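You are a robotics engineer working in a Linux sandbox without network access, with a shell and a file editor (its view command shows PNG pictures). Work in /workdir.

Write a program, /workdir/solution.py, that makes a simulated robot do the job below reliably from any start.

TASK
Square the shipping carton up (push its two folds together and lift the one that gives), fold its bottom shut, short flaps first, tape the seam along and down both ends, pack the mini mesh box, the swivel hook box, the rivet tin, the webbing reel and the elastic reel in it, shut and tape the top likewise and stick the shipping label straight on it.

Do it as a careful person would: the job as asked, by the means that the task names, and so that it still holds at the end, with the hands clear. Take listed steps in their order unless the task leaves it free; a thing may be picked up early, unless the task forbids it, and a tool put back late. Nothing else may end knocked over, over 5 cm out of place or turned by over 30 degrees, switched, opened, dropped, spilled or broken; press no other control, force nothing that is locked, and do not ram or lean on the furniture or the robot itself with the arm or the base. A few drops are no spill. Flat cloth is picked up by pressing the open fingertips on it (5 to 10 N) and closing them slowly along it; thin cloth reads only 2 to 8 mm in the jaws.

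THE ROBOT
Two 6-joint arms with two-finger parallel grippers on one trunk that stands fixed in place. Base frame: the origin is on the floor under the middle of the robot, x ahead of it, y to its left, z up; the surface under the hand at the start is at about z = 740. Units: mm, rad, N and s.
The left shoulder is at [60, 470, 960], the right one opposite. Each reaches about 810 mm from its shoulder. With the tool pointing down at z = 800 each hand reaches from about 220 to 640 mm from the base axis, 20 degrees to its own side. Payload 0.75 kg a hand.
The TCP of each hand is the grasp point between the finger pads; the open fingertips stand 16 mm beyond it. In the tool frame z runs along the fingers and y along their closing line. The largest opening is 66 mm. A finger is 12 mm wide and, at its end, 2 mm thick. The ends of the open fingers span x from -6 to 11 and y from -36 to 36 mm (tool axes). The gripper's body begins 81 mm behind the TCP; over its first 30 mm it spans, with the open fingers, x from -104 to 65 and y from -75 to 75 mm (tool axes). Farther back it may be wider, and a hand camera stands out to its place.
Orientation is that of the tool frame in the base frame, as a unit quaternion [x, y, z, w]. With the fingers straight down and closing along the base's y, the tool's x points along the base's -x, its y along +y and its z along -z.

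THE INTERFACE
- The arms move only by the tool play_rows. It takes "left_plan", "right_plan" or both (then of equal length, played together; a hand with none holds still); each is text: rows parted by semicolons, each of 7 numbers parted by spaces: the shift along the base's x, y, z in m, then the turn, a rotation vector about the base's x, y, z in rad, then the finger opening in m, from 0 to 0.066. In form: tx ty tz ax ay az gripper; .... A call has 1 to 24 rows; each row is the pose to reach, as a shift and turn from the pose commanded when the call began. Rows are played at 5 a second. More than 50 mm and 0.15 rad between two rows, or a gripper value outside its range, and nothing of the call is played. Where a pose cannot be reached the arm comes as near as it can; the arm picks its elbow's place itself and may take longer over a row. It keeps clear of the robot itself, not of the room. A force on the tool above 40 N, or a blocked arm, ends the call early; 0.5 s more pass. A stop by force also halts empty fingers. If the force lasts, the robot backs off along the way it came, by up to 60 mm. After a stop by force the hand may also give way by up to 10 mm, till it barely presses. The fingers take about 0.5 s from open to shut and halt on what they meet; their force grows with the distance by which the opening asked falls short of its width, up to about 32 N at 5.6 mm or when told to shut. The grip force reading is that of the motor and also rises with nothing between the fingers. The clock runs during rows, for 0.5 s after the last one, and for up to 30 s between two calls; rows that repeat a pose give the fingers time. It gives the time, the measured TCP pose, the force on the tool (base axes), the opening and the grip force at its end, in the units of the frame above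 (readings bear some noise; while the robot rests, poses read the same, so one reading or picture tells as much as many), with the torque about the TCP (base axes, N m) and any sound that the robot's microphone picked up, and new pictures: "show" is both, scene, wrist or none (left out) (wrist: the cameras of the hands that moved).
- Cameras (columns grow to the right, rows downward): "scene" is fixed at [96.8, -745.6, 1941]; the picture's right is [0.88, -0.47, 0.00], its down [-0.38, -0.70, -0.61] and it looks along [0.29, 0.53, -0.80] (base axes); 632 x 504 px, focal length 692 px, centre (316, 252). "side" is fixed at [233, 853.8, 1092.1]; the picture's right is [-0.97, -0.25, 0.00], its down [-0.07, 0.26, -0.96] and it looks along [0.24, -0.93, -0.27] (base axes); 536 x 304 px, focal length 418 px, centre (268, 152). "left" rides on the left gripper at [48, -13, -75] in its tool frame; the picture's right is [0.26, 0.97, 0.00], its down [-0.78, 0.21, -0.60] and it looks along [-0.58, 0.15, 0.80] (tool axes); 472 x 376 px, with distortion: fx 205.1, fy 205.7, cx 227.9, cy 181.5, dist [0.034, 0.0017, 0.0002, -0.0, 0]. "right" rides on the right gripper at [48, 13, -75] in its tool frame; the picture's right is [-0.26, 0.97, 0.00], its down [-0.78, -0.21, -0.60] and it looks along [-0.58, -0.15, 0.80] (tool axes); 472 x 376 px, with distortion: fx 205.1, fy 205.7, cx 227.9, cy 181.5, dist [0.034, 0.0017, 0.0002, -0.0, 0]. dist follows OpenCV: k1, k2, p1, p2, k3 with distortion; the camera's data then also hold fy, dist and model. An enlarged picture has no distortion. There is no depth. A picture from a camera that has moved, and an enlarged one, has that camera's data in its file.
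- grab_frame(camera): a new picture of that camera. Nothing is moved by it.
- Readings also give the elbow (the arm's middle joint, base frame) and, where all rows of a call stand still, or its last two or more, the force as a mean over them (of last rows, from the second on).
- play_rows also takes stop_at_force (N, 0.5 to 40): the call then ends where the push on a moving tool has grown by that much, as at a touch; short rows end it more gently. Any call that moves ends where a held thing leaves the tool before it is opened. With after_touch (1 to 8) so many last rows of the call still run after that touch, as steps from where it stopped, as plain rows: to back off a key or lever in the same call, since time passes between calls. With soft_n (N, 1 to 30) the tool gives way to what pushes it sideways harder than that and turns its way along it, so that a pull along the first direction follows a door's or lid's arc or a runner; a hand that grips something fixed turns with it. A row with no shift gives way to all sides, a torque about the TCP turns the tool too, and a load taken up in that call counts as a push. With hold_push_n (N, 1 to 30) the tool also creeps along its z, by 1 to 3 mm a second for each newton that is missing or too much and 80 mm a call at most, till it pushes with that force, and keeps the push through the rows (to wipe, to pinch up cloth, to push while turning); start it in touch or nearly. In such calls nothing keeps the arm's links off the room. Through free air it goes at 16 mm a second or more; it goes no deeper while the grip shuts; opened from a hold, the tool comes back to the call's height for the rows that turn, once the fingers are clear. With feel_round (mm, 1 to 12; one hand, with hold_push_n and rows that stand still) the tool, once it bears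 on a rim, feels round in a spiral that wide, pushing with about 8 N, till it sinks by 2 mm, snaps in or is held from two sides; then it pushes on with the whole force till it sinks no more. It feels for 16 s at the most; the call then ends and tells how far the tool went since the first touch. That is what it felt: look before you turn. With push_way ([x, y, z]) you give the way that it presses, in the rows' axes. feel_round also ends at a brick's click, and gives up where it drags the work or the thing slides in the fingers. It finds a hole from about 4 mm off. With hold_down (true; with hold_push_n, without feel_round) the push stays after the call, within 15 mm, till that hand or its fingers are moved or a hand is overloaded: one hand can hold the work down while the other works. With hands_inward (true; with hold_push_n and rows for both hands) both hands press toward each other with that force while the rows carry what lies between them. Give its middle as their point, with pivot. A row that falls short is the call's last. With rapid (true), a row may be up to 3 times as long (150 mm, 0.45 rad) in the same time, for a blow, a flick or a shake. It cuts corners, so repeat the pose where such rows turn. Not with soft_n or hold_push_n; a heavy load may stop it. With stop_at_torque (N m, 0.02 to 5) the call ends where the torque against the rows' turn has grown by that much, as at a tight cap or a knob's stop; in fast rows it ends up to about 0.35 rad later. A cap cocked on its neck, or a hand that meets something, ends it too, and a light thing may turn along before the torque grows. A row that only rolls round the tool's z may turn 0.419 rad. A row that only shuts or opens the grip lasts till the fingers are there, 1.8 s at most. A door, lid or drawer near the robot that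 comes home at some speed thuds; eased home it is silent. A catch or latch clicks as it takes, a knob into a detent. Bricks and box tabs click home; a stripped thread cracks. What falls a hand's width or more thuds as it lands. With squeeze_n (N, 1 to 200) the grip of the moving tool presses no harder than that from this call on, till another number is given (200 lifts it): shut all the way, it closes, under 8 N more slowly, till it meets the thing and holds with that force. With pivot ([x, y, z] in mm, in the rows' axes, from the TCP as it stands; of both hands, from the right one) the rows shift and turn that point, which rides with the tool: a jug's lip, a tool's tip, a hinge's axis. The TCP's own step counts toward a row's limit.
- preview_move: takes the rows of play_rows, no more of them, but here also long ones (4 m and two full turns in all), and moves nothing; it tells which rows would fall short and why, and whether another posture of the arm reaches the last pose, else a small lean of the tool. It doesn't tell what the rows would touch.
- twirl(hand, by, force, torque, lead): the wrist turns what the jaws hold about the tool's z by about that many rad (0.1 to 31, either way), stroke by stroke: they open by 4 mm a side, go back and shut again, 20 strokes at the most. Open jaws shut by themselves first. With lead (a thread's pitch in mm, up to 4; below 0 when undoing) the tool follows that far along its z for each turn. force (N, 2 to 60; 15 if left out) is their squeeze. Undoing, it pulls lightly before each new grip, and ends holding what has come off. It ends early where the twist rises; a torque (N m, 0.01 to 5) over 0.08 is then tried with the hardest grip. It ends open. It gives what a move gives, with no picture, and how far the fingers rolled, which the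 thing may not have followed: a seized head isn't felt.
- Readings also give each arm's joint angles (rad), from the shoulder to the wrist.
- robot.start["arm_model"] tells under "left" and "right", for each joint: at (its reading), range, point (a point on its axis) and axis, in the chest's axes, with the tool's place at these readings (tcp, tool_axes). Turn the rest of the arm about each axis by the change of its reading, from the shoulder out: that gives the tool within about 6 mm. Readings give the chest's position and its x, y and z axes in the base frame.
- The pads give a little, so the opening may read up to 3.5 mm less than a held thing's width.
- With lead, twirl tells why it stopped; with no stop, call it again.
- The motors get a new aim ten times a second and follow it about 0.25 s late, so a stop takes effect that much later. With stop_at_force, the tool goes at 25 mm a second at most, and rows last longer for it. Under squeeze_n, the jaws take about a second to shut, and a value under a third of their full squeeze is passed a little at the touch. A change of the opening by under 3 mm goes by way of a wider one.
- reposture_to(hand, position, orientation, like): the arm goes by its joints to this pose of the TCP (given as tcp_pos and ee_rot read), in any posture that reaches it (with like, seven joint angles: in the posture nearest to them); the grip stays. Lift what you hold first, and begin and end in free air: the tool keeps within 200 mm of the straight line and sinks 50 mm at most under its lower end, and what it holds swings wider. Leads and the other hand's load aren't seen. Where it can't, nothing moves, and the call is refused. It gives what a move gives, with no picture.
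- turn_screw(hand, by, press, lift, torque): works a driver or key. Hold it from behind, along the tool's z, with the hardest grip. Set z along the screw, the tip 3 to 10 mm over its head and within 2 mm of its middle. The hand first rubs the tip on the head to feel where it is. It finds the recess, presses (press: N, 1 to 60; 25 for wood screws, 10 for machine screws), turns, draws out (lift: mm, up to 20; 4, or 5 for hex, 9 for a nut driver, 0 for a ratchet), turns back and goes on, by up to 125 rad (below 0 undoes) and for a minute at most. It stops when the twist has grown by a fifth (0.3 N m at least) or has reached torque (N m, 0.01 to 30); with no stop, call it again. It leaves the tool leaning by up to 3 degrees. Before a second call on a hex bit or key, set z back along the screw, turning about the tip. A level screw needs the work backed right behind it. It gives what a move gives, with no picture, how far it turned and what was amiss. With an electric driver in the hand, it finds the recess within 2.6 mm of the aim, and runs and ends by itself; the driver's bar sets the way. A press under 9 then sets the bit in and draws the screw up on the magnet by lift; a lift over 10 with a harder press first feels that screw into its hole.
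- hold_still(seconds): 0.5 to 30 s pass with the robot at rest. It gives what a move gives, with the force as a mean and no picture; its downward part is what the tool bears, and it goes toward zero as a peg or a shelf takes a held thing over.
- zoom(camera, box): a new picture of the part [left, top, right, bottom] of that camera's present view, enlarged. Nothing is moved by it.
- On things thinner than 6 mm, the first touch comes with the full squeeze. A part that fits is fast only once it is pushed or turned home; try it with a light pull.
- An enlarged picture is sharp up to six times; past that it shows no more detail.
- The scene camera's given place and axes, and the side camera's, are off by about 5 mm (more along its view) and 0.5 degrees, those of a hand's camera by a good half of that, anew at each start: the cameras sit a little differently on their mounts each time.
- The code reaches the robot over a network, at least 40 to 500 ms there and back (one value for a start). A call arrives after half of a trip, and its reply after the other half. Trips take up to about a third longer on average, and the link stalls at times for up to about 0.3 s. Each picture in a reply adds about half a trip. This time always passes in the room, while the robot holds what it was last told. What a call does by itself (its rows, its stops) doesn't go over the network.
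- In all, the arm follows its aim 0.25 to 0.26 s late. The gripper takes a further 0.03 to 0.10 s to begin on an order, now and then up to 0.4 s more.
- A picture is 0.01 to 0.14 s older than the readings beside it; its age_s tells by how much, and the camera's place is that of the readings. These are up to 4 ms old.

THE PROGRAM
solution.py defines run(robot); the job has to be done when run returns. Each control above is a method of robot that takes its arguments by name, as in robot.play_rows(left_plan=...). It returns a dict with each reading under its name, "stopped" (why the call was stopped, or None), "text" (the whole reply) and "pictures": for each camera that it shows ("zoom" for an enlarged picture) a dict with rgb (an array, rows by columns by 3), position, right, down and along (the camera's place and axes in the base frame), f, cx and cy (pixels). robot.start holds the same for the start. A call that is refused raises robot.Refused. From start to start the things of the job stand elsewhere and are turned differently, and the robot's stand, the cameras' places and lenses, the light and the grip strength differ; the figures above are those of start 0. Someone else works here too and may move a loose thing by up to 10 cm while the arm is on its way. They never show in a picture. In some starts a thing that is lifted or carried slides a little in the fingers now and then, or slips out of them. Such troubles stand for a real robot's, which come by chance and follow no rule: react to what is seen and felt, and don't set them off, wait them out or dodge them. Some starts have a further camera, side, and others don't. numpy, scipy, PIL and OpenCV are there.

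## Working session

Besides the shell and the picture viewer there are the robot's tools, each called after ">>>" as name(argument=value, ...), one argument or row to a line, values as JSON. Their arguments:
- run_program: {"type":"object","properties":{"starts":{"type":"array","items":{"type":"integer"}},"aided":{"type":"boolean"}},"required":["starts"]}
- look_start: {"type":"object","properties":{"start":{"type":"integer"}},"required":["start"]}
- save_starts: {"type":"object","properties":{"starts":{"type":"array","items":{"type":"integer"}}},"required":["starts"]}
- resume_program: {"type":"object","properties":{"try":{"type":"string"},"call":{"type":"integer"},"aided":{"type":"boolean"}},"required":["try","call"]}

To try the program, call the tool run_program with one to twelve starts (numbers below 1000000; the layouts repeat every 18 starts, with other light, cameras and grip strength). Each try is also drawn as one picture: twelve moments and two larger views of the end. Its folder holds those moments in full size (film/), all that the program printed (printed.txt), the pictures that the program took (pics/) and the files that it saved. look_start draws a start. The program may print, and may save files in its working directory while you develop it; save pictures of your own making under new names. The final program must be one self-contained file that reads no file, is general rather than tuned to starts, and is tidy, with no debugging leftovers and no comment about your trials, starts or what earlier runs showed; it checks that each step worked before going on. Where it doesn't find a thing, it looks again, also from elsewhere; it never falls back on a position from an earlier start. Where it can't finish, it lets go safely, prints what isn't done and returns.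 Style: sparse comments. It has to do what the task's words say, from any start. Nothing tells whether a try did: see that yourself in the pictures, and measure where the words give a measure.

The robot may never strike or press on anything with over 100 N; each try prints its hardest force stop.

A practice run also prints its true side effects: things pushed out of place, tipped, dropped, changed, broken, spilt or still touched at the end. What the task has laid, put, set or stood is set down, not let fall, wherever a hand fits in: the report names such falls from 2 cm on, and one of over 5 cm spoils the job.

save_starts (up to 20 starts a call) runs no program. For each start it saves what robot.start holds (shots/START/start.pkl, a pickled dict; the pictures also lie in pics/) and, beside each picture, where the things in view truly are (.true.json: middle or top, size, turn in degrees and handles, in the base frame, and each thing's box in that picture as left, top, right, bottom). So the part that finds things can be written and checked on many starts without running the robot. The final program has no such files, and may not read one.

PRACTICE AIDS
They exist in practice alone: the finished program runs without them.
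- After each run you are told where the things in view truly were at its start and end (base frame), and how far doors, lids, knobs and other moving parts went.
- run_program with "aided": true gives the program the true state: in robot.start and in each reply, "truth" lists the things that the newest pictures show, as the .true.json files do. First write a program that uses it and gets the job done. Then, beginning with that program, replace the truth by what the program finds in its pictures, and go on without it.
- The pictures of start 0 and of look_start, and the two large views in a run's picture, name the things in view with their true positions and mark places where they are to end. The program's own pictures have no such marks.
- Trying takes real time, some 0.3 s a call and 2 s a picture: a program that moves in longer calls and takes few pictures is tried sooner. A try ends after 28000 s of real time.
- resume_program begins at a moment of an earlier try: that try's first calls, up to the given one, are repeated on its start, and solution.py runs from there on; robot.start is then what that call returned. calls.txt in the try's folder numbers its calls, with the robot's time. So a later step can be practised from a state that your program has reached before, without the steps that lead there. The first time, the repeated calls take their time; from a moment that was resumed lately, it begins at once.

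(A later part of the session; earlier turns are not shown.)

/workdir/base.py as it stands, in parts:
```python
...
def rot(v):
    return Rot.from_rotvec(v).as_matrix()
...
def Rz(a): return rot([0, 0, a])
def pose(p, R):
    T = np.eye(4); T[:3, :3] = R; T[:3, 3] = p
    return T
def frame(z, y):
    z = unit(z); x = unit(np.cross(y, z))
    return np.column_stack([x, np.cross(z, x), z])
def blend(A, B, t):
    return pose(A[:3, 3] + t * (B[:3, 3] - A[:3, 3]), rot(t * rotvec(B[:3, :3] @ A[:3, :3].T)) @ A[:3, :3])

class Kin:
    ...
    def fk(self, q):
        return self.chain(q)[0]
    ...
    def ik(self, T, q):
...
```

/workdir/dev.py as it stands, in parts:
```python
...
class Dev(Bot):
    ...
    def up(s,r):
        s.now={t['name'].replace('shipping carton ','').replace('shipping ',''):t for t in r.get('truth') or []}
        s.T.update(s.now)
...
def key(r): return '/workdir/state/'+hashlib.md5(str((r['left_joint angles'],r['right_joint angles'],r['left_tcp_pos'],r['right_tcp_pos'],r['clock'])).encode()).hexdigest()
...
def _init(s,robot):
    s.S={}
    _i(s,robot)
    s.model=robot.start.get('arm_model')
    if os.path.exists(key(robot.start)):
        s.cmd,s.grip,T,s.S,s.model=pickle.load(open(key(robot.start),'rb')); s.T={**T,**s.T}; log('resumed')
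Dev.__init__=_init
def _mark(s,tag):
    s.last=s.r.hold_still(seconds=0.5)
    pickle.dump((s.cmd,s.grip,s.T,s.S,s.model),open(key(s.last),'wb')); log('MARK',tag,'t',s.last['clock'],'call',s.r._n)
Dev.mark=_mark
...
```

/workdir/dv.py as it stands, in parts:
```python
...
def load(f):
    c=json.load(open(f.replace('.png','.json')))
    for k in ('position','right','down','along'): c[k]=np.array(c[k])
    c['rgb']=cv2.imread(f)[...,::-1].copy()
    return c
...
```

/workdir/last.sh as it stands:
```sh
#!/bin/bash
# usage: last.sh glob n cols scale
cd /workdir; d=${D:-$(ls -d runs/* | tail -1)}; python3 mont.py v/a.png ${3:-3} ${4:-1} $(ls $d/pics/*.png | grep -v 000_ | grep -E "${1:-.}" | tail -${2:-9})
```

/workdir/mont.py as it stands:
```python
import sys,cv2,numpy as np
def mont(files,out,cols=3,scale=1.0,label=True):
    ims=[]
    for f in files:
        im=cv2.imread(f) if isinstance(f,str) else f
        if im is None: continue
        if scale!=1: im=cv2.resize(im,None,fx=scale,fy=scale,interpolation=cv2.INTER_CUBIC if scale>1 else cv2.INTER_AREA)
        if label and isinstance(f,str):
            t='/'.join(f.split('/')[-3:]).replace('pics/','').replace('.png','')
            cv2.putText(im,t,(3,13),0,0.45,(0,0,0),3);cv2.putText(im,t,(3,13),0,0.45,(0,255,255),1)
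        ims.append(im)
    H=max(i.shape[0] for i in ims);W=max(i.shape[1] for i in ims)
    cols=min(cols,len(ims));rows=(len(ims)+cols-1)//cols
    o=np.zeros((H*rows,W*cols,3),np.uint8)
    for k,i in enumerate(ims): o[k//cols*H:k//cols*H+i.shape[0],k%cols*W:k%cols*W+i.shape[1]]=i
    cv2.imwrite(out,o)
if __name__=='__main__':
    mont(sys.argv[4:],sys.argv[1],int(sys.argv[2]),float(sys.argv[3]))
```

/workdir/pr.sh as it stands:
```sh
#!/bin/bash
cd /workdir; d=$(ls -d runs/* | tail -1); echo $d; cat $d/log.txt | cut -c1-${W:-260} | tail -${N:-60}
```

>>> resume_program(
  try="runs/013_start9",
  call=23,
  aided=true,
)

```text
start 9: the program crashed; ended at 36 s after 0 calls; force stops 1, the hardest at 41 N; side effects: tape gun is still touched; picture: runs/014_start9/film.png
truly, at the start (base frame, mm): shipping carton middle [473.0, 58.0, 742.0], turned -86.0 degrees; mini mesh box middle [523.0, 319.0, 762.0], turned -92.0 degrees; shipping carton inside top [428.0, 55.0, 828.0], turned -86.0 degrees; swivel hook box middle [440.0, 368.0, 757.0], turned -92.0 degrees; rivet tin middle [436.0, 266.0, 756.0], turned -92.0 degrees; webbing reel middle [354.0, 376.0, 759.0], turned -92.0 degrees; elastic reel middle [349.0, 276.0, 765.0], turned -92.0 degrees; shipping label middle [671.0, -377.0, 815.0], turned -62.0 degrees; shipping carton back bottom flap middle [391.0, -118.0, 752.0], turned to 0.0 degrees (shut 90.0, open 0.0); shipping carton front bottom flap middle [379.0, 52.0, 742.0], turned to 0.0 degrees (shut 90.0, open 0.0); shipping carton back wall middle [484.0, -111.0, 752.0], turned to 178.0 degrees (shut 90.0, open 0.0); shipping carton left bottom flap middle [380.0, 87.0, 749.0], turned to 0.0 degrees (shut 90.0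, open 0.0); picking tray middle [433.0, 323.0, 746.0], turned -92.0 degrees; shipping carton left wall middle [470.0, 93.0, 749.0], turned to 2.0 degrees (shut 90.0, open 0.0); shipping carton back top flap middle [578.0, -105.0, 752.0], turned to 0.0 degrees (shut 90.0, open 0.0); blue tape gun middle [434.0, -308.0, 769.0], turned 16.0 degrees
truly, at the end (base frame, mm): shipping carton middle [473.0, 58.0, 742.0], turned -86.0 degrees; mini mesh box middle [523.0, 319.0, 762.0], turned -92.0 degrees; shipping carton inside top [428.0, 55.0, 828.0], turned -86.0 degrees; swivel hook box middle [440.0, 368.0, 757.0], turned -92.0 degrees; rivet tin middle [436.0, 266.0, 756.0], turned -92.0 degrees; webbing reel middle [354.0, 376.0, 759.0], turned -92.0 degrees; elastic reel middle [349.0, 276.0, 765.0], turned -92.0 degrees; shipping label middle [671.0, -377.0, 815.0], turned -62.0 degrees; blue tape gun middle [488.0, -23.0, 984.0], turned 160.0 degrees; picking tray middle [433.0, 323.0, 746.0], turned -92.0 degrees; shipping carton back wall middle [484.0, -111.0, 752.0], turned to 178.0 degrees (shut 90.0, open 0.0); shipping carton back top flap middle [578.0, -105.0, 752.0], turned to 0.0 degrees (shut 90.0, open 0.0); shipping carton left wall middle [470.0, 93.0, 749.0], turned to 2.0 degrees (shut 90.0, open 0.0); shipping carton back bottom flap middle [391.0, -118.0, 752.0], turned to 0.0 degrees (shut 90.0, open 0.0); shipping carton front top flap middle [566.0, 65.0, 742.0], turned to 0.0 degrees (shut 90.0, open 0.0); shipping carton front bottom flap middle [379.0, 52.0, 742.0], turned to 0.0 degrees (shut 90.0, open 0.0)
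truly, parts that move: shipping carton back bottom flap turns from 90 (shut) to 0 (open) degrees: 0 at the start, 0 to 0 on the way, 0 at the end; shipping carton front bottom flap turns from 90 (shut) to 0 (open) degrees: 0 at the start, 0 to 0 on the way, 0 at the end; shipping carton back wall turns from 90 (shut) to 0 (open) degrees: 178 at the start, 178 to 178 on the way, 178 at the end; shipping carton left bottom flap turns from 90 (shut) to 0 (open) degrees: 0 at the start, 0 to 0 on the way, 0 at the end; shipping carton left wall turns from 90 (shut) to 0 (open) degrees: 2 at the start, 2 to 2 on the way, 2 at the end; shipping carton back top flap turns from 90 (shut) to 0 (open) degrees: 0 at the start, 0 to 0 on the way, 0 at the end; shipping carton front top flap turns from 90 (shut) to 0 (open) degrees: 0 at the start, 0 to 0 on the way, 0 at the end
Traceback (most recent call last):
  File "solution.py", line 6, in run
    H=b.S['H']
      ~~~^^^^^
KeyError: 'H'
```

```bash
cd /workdir; ./pr.sh | sed 's/[A-Z][A-Z]*=[-0-9]* //g';./last.sh 'zoom|left' 6 3 0.9
```

```text
runs/014_start9cat: runs/014_start9/log.txt: No such file or directory
ls: cannot access 'runs/014_start9/pics/*.png': No such file or directory
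Traceback (most recent call last):
  File "/workdir/mont.py", line 18, in <module>
    mont(sys.argv[4:],sys.argv[1],int(sys.argv[2]),float(sys.argv[3]))
    ~~~~^^^^^^^^^^^^^^^^^^^^^^^^^^^^^^^^^^^^^^^^^^^^^^^^^^^^^^^^^^^^^^
  File "/workdir/mont.py", line 12, in mont
    H=max(i.shape[0] for i in ims);W=max(i.shape[1] for i in ims)
ValueError: max() iterable argument is empty
```

View /workdir/v/a.png

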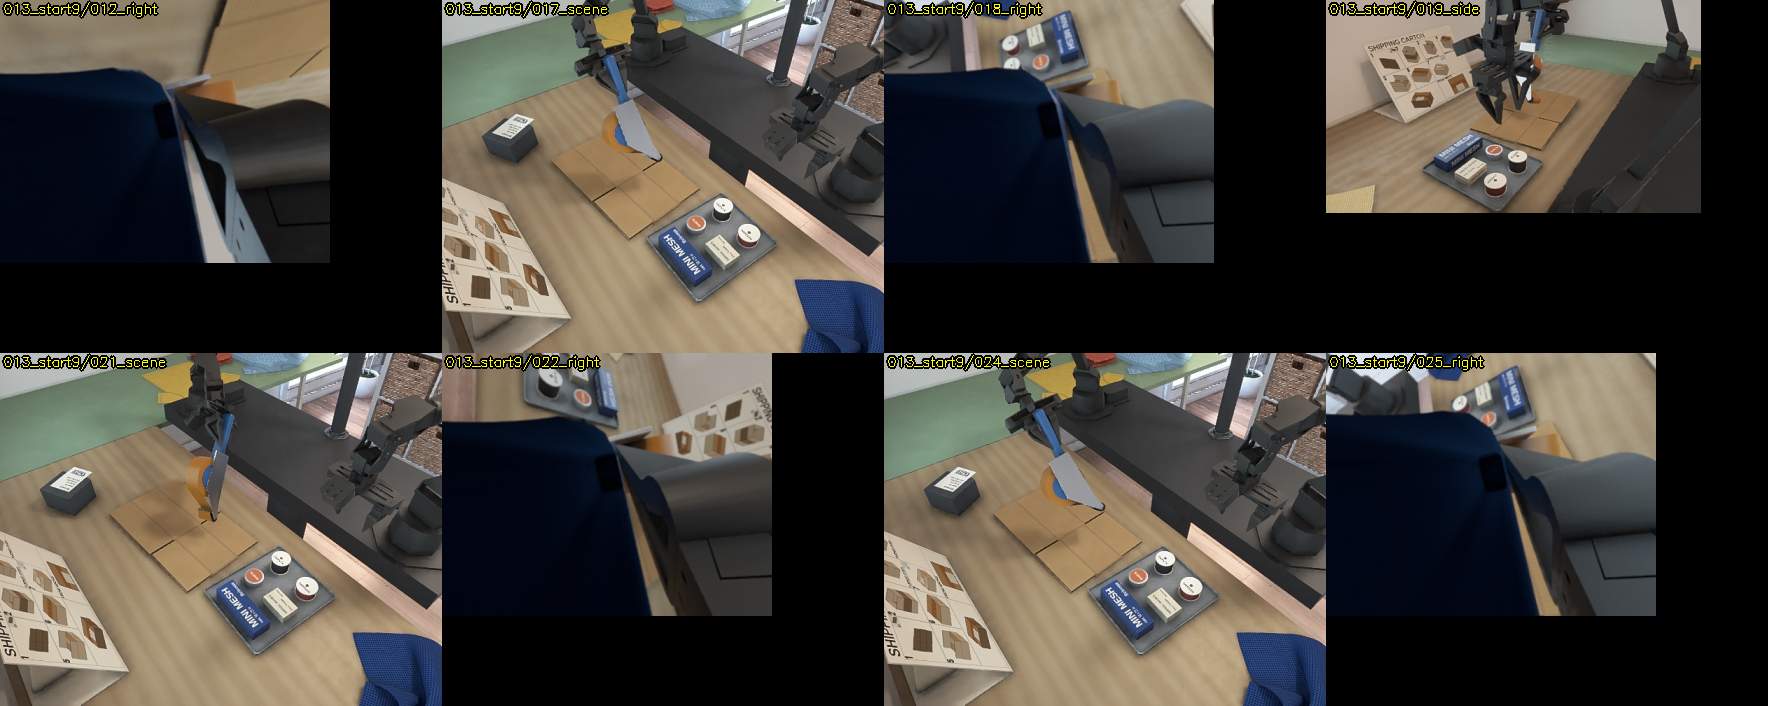

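```bash
cd /workdir; rm -rf state; python3 - <<'E'
s=open('dev.py').read()
s=s.replace("""    if os.path.exists(key(robot.start)):
        s.cmd,s.grip,T,s.S,s.model=pickle.load(open(key(robot.start),'rb'));""","""    if robot.start['clock']>1:
        s.cmd,s.grip,T,s.S,s.model=pickle.load(open('/workdir/resume.pkl','rb'));""")
s=s.replace("open(key(s.last),'wb')","open(f'mark_{tag}.pkl','wb')").replace("'call',s.r._n)","'call',s.r._n-1)")
open('dev.py','w').write(s)
import pickle
from base import *
H=pose([-192,33.5,-8],frame([np.sin(np.radians(36)),0,-np.cos(np.radians(36))],[0,1,0]))
W=pose([420,-30,860],np.column_stack([[0,0,-1],[1,0,0],[0,-1,0]]))
pickle.dump(({'left':pose([300,400,1000],frame([0,0,-1],[0,1,0])),'right':W@H},{'left':66,'right':0},{},{'H':H},None),open('resume.pkl','wb'))
E
```

```text
(no output)
```

>>> resume_program(
  try="runs/013_start9",
  call=23,
  aided=true,
)

```text
start 9: the program ran to its end; ended at 70 s after 28 calls; force stops 1, the hardest at 40 N; side effects: order carton left is still touched; tape gun is still touched; picture: runs/015_start9/film.png
truly, at the start (base frame, mm): shipping carton middle [473.0, 58.0, 742.0], turned -86.0 degrees; mini mesh box middle [523.0, 319.0, 762.0], turned -92.0 degrees; shipping carton inside top [428.0, 55.0, 828.0], turned -86.0 degrees; swivel hook box middle [440.0, 368.0, 757.0], turned -92.0 degrees; rivet tin middle [436.0, 266.0, 756.0], turned -92.0 degrees; webbing reel middle [354.0, 376.0, 759.0], turned -92.0 degrees; elastic reel middle [349.0, 276.0, 765.0], turned -92.0 degrees; shipping label middle [671.0, -377.0, 815.0], turned -62.0 degrees; shipping carton back bottom flap middle [391.0, -118.0, 752.0], turned to 0.0 degrees (shut 90.0, open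 0.0); shipping carton front bottom flap middle [379.0, 52.0, 742.0], turned to 0.0 degrees (shut 90.0, open 0.0); shipping carton back wall middle [484.0, -111.0, 752.0], turned to 178.0 degrees (shut 90.0, open 0.0); shipping carton left bottom flap middle [380.0, 87.0, 749.0], turned to 0.0 degrees (shut 90.0, open 0.0); picking tray middle [433.0, 323.0, 746.0], turned -92.0 degrees; shipping carton left wall middle [470.0, 93.0, 749.0], turned to 2.0 degrees (shut 90.0, open 0.0); shipping carton back top flap middle [578.0, -105.0, 752.0], turned to 0.0 degrees (shut 90.0, open 0.0); blue tape gun middle [434.0, -308.0, 769.0], turned 16.0 degrees
truly, at the end (base frame, mm): shipping carton middle [478.0, 54.0, 742.0], turned -86.0 degrees; mini mesh box middle [523.0, 319.0, 762.0], turned -92.0 degrees; shipping carton inside top [433.0, 50.0, 828.0], turned -86.0 degrees; swivel hook box middle [440.0, 368.0, 757.0], turned -92.0 degrees; rivet tin middle [436.0, 266.0, 756.0], turned -92.0 degrees; webbing reel middle [354.0, 376.0, 759.0], turned -92.0 degrees; elastic reel middle [349.0, 276.0, 765.0], turned -92.0 degrees; shipping label middle [671.0, -377.0, 815.0], turned -62.0 degrees; shipping carton left wall middle [475.0, 89.0, 749.0], turned to 2.0 degrees (shut 90.0, open 0.0); shipping carton left bottom flap middle [385.0, 82.0, 749.0], turned to 0.0 degrees (shut 90.0, open 0.0); blue tape gun middle [436.0, -78.0, 893.0], turned 169.0 degrees; shipping carton front bottom flap middle [384.0, 47.0, 742.0], turned to 0.1 degrees (shut 90.0, open 0.0); shipping carton left top flap middle [564.0, 96.0, 749.0], turned to 0.0 degrees (shut 90.0, open 0.0); shipping carton front top flap middle [571.0, 61.0, 742.0], turned to 0.0 degrees (shut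 90.0, open 0.0); picking tray middle [433.0, 323.0, 746.0], turned -92.0 degrees; shipping carton back bottom flap middle [397.0, -123.0, 751.0], turned to 0.4 degrees (shut 90.0, open 0.0)
truly, parts that move: shipping carton back bottom flap turns from 90 (shut) to 0 (open) degrees: 0 at the start, 0 to 0.5 on the way, 0.4 at the end; shipping carton front bottom flap turns from 90 (shut) to 0 (open) degrees: 0 at the start, 0 to 0.1 on the way, 0.1 at the end; shipping carton back wall turns from 90 (shut) to 0 (open) degrees: 178 at the start, 178 to 178 on the way, 178 at the end; shipping carton left bottom flap turns from 90 (shut) to 0 (open) degrees: 0 at the start, 0 to 0 on the way, 0 at the end; shipping carton left wall turns from 90 (shut) to 0 (open) degrees: 2 at the start, 2 to 2 on the way, 2 at the end; shipping carton back top flap turns from 90 (shut) to 0 (open) degrees: 0 at the start, 0 to 0 on the way, 0 at the end; shipping carton front top flap turns from 90 (shut) to 0 (open) degrees: 0 at the start, 0 to 0 on the way, 0 at the end; shipping carton left top flap turns from 90 (shut) to 0 (open) degrees: 0 at the start, 0 to 0 on the way, 0 at the end
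```

```bash
cd /workdir; ./pr.sh | sed 's/[A-Z][A-Z]*=[-0-9]* //g';./last.sh 'zoom|left' 6 3 0.9
```

```text
runs/015_start9
resumed
[] t=36.1 blue tape gun[488 -23 984]y160.0t93 carton[473  58 742]y-86.0t0 
   roller [411.5 -14.8 854.9] gx [-0.19, 0.06, -0.98] gz [-0.01, -1.0, -0.06] H [-199.9   30.3   -5.5] [0.66, 0.03, -0.75] other []
    r p[ 479.3  -20.9 1045.4] e[25.8  1.1 -6.6] r[-1.8  7.5  0.5] F[-9.1 -6.5 -6.2] g21.7 | 
    l p[448.8 114.6 767.3] e[ 2.9 -2.3 18.5] r[-1.6 -0.9  0.2] F[-8.5  9.8 25.6] g50.2 | 
[] t=44.9 blue tape gun[575 -71 953]y175.0t90 carton[476  54 742]y-86.0t0 
   roller [504.  -70.3 820.6] gx [-0.15, 0.0, -0.99] gz [-0.01, -1.0, -0.0] H [-199.3   31.8   -5.5] [0.66, 0.03, -0.75] other []
    r p[ 565.2  -65.4 1012.9] e[-5.1 19.1  3. ] r[-0.1  8.8 -0.7] F[-5.3 -2.2 -4.8] g21.7 | 
STOP stopped in row 3 (right hand): the force on the tool passed its limit at 40 N (the readings are from after the stop); the commanded pose is now the me
[] t=46.8 blue tape gun[571 -81 888]y-180.0t89 carton[477  53 742]y-86.0t0 
   roller [484.1 -78.2 765.5] gx [-0.27, -0.0, -0.96] gz [-0.06, -1.0, 0.02] H [-199.8   30.4   -5.6] [0.67, 0.07, -0.74] other []
    r p[567.8 -74.2 949.5] e[0. 0. 0.] r[0. 0. 0.] F[-12.2  -6.   -3.8] g23.0 | 
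[] t=49.8 blue tape gun[560 -81 872]y180.0t85 carton[477  53 742]y-86.0t0 
   roller [454.9 -69.2 765.2] gx [-0.43, 0.01, -0.9] gz [-0.2, -0.98, 0.09] H [-198.1   31.2   -6.2] [0.62, 0.05, -0.78] other []
    r p[568.4 -71.2 930.7] e[ 0.6  3.  17.2] r[ 1.5  3.  -3.7] F[6.6 2.9 9.2] g24.9 | 
oints allow a turn about the tool's z of: [1.047, -4.887]
chest position: [-0.1, 0.0, 960.1]
chest axes: [[1.0, 0.0, 0.0001], [0.0, 1.0, 0.0], [-0.0001, 0.0, 1.0]]
stops so far: 2, the hardest at 41 N
MARK down t 52.5 call 13
[] t=54.5 blue tape gun[524 -89 862]y-174.0t78 carton[477  53 742]y-86.0t0 
   roller [407.3 -83.5 767.5] gx [-0.53, -0.06, -0.84] gz [-0.21, -0.96, 0.21] H [-197.7   31.4   -6.5] [0.55, 0.05, -0.83] other []
    r p[539.6 -73.6 917.6] e[1.8 0.6 4.1] r[ 0.7  3.9 -3.7] F[12.2  4.4  6.1] g27.2 | 
[] t=57.9 blue tape gun[484 -88 862]y-173.0t78 carton[477  53 742]y-86.0t0 
   roller [367.3 -82.6 767.5] gx [-0.53, -0.06, -0.84] gz [-0.21, -0.96, 0.21] H [-198.2   30.8   -6.2] [0.55, 0.05, -0.83] other []
    r p[499.3 -72.7 918.3] e[1.5 1.5 4.8] r[ 0.7  3.6 -3.4] F[8.8 3.8 4.9] g27.2 | 
[] t=61.7 blue tape gun[439 -88 861]y-171.0t79 carton[477  53 742]y-86.0t0 
   roller [327.8 -87.8 760. ] gx [-0.48, -0.09, -0.87] gz [-0.17, -0.97, 0.19] H [-198.9   29.9   -6.5] [0.56, 0.06, -0.83] other []
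    r p[449.9 -71.8 919.1] e[2.1 2.4 5.6] r[ 0.6  1.4 -1.5] F[8.  5.1 1.7] g26.7 | 
MARK drawn t 64.0 call 23
[] t=67.2 blue tape gun[436 -78 893]y170.0t91 carton[478  54 742]y-86.0t0 
   roller [357.2 -65.8 765.6] gx [-0.21, 0.05, -0.98] gz [-0.12, -0.99, -0.02] H [-202.8   28.7   -5.6] [0.72, -0.02, -0.69] other []
    r p[428.4 -72.9 957.7] e[  0.6   1.3 -11.8] r[-0.8  0.1  0.6] F[ 7.7  4.4 -7.2] g22.1 | 
MARK lifted t 69.9 call 28
```

View /workdir/v/a.png

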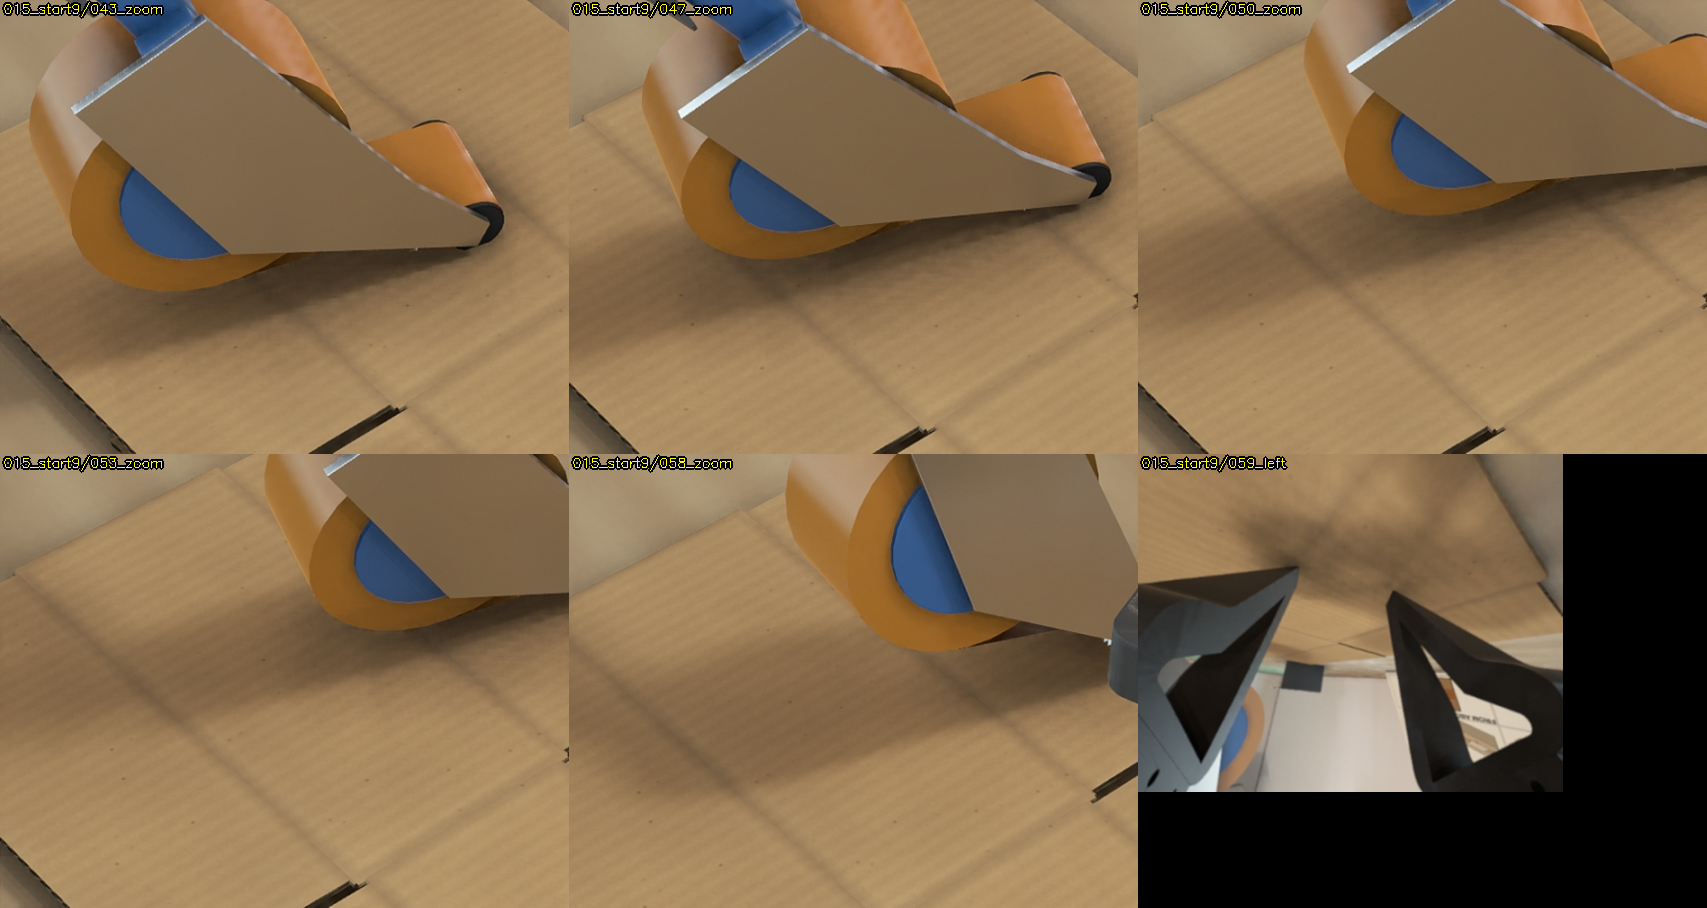

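```bash
cd /workdir
cat >> dev.py <<'E'
def kin(b,h):
    m=b.model or pickle.load(open('/workdir/shots/0/start.pkl','rb'))['arm_model']
    return Kin(m[h],np.array([0,0,960.]))
def check(K,q,Ts):
    prev=K.fk(q);worst=0;mp=9;dq=0
    for T in Ts:
        for t in np.linspace(0,1,9)[1:]:
            q2,e=K.ik(blend(prev,T,t),q);worst=max(worst,e);mp=min(mp,abs(q2[4]));dq=max(dq,np.abs(q2-q).max());q=q2
        prev=T
    return q,round(worst,1),round(mp,2),round(dq,2)
E
cat > t1.py <<'E'
from dev import *
m=pickle.load(open('shots/0/start.pkl','rb'))['arm_model'];K=Kin(m['right'],np.array([0,0,960.]))
np.set_printoptions(precision=2)
Hf=lambda al,s:pose([-192,33.5,-6],frame([np.sin(np.radians(al)),0,-np.cos(np.radians(al))],[0,s,0]))
W=lambda x,y,z,lean=0,psi=0:pose([x,y,z],Rz(np.radians(psi))@rot([0,-np.radians(lean),0])@np.column_stack([[0,0,-1],[1,0,0],[0,-1,0]]))
for s in (1,-1):
  for yaw,c in((0,[410,-294]),(16,[434,-308]),(-16,[410,-400])):
    G=pose(c+[769],Rz(np.radians(yaw)))@pose([141.5,-50.5,0],np.eye(3))
    q,e=K.ik(G@Hf(32,s),[0.4,0,2,0,0.6,0 if s==1 else -2.8]);print(s,yaw,q,round(e,1))
    for z in(100,200):print('   up',K.ik(up(G@Hf(32,s),z),q))
for al in(40,55):
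 for psi in(-30,0,30):
  print(al,psi)
  d=np.array([np.cos(np.radians(psi)),np.sin(np.radians(psi))]);q=[0.6,0.5,1.2,0.8,1,-1.2]
  for top in(838,925):
   for s,dz,lean in((132,-50,0),(0,12,20),(-132,-50,55)):
    p=np.array([420,-50])+d*s
    q,e=K.ik(W(*p,top+dz,lean,psi)@Hf(al,-1),q);print('  ',top,s,q,round(e,1))
E
python3 t1.py
```

```text
1 0 [ 0.69  0.36  2.48 -1.97  0.37  2.6 ] 0.0
   up (array([ 0.69, -0.01,  2.45, -0.95,  0.42,  1.51]), np.float64(0.0005484228254314814))
   up (array([ 0.69, -0.26,  2.29, -0.52,  0.73,  1.01]), np.float64(9.134090701490176e-05))
1 16 [ 0.42  0.36  2.48  0.29 -0.27 -0.16] 0.0
   up (array([ 0.42, -0.01,  2.45, -0.46,  0.17,  0.57]), np.float64(0.009363198188111323))
   up (array([ 0.42, -0.26,  2.29, -0.14,  0.56,  0.24]), np.float64(0.0008038200158194053))
1 -16 [ 0.46  0.33  2.6  -2.07  0.42  2.77] 0.0
   up (array([ 0.46, -0.11,  2.56, -0.99,  0.44,  1.6 ]), np.float64(0.0006895267816551136))
   up (array([ 0.46, -0.37,  2.39, -0.54,  0.77,  1.06]), np.float64(0.0012759355028117217))
-1 0 [ 0.69  0.36  2.48 -1.97  0.37 -0.54] 0.0
   up (array([ 0.69, -0.01,  2.45, -0.96,  0.43, -1.62]), np.float64(0.0005072503738073975))
   up (array([ 0.69, -0.26,  2.29, -0.53,  0.73, -2.13]), np.float64(8.976184069505781e-05))
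-1 16 [ 0.42  0.36  2.48  0.29 -0.27 -3.05] 48.6
   up (array([ 0.42, -0.01,  2.45, -0.47,  0.17, -2.56]), np.float64(0.00560869251684625))
   up (array([ 0.42, -0.26,  2.29, -0.14,  0.56, -2.9 ]), np.float64(0.007050056102291397))
-1 -16 [ 0.46  0.33  2.6  -2.08  0.42 -0.37] 0.0
   up (array([ 0.46, -0.11,  2.56, -0.99,  0.44, -1.54]), np.float64(0.0008091673485193175))
   up (array([ 0.46, -0.37,  2.39, -0.54,  0.77, -2.08]), np.float64(0.0012463367707957476))
40 -30
   838 132 [ 0.45  0.48  1.39  0.79  0.65 -1.09] 0.0
   838 0 [ 0.99  0.17  1.68 -0.44  0.42  0.1 ] 0.0
   838 -132 [ 1.65  0.65  1.49 -1.42  1.07  0.96] 0.0
   925 132 [ 0.45  0.43  1.19  0.61  0.85 -0.84] 0.0
   925 0 [ 0.99  0.13  1.44 -0.28  0.68 -0.09] 0.0
   925 -132 [ 1.65  0.52  1.41 -1.31  1.12  0.72] 0.0
40 0
   838 132 [ 0.48  1.22  0.03  0.75  1.45 -0.99] 4.8
   838 0 [0.95 1.22 0.03 0.4  2.2  0.29] 348.6
   838 -132 [ 1.51  1.22  0.03 -1.11  2.2  -2.68] 516.7
   925 132 [ 0.48  1.08  0.03  0.72  1.53 -0.92] 34.9
   925 0 [0.94 1.22 0.03 0.38 2.2  0.18] 375.7
   925 -132 [ 1.48  1.22  0.03 -1.02  2.2  -2.66] 508.3
40 30
   838 132 [ 0.58  1.03  0.43  0.79  1.57 -1.48] 97.5
   838 0 [ 0.61  0.32  1.46  0.95  1.16 -1.97] 0.0
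   838 -132 [ 0.77 -0.15  2.82  2.2   0.86 -3.05] 150.6
   925 132 [ 0.58  1.12  0.03  0.8   1.8  -1.26] 128.6
   925 0 [ 0.61  1.22  0.03  1.2   2.2  -0.42] 282.0
   925 -132 [1.01 1.22 0.03 1.2  2.2  1.02] 609.7
55 -30
   838 132 [ 0.5   0.57  1.12  0.38  0.95 -0.69] 0.0
   838 0 [ 1.02  0.27  1.42 -0.37  0.83  0.02] 0.0
   838 -132 [ 1.65  0.77  1.19 -1.14  1.31  0.69] 0.0
   925 132 [ 0.5   0.59  0.8   0.32  1.23 -0.58] 0.0
   925 0 [ 1.02  0.28  1.12 -0.3   1.11 -0.09] 0.0
   925 -132 [ 1.65  0.68  1.06 -1.1   1.41  0.48] 0.0
55 0
   838 132 [ 0.54  0.96  0.43  0.5   1.41 -1.03] 33.4
   838 0 [ 0.86  0.19  1.54  0.24  0.75 -0.95] 0.0
   838 -132 [ 1.71  0.19  2.22 -1.62  0.84  1.1 ] 0.0
   925 132 [ 0.53  1.04  0.03  0.48  1.7  -0.88] 65.5
   925 0 [ 0.92  1.22  0.03  0.16  2.2  -0.41] 303.6
   925 -132 [ 1.52  1.22  0.03 -1.22  2.2  -2.46] 467.4
55 30
   838 132 [ 0.63  1.    0.43  0.53  1.61 -1.42] 111.3
   838 0 [ 0.7   0.28  1.41  0.62  1.09 -1.7 ] 0.0
   838 -132 [ 1.09 -0.31  2.83  2.86  0.47 -3.05] 218.3
   925 132 [ 0.63  1.08  0.03  0.53  1.88 -1.27] 141.9
   925 0 [ 0.75  1.22  0.03  0.81  2.2  -0.4 ] 302.1
   925 -132 [ 1.58  1.22  0.03 -0.66  2.2  -0.29] 379.7
```

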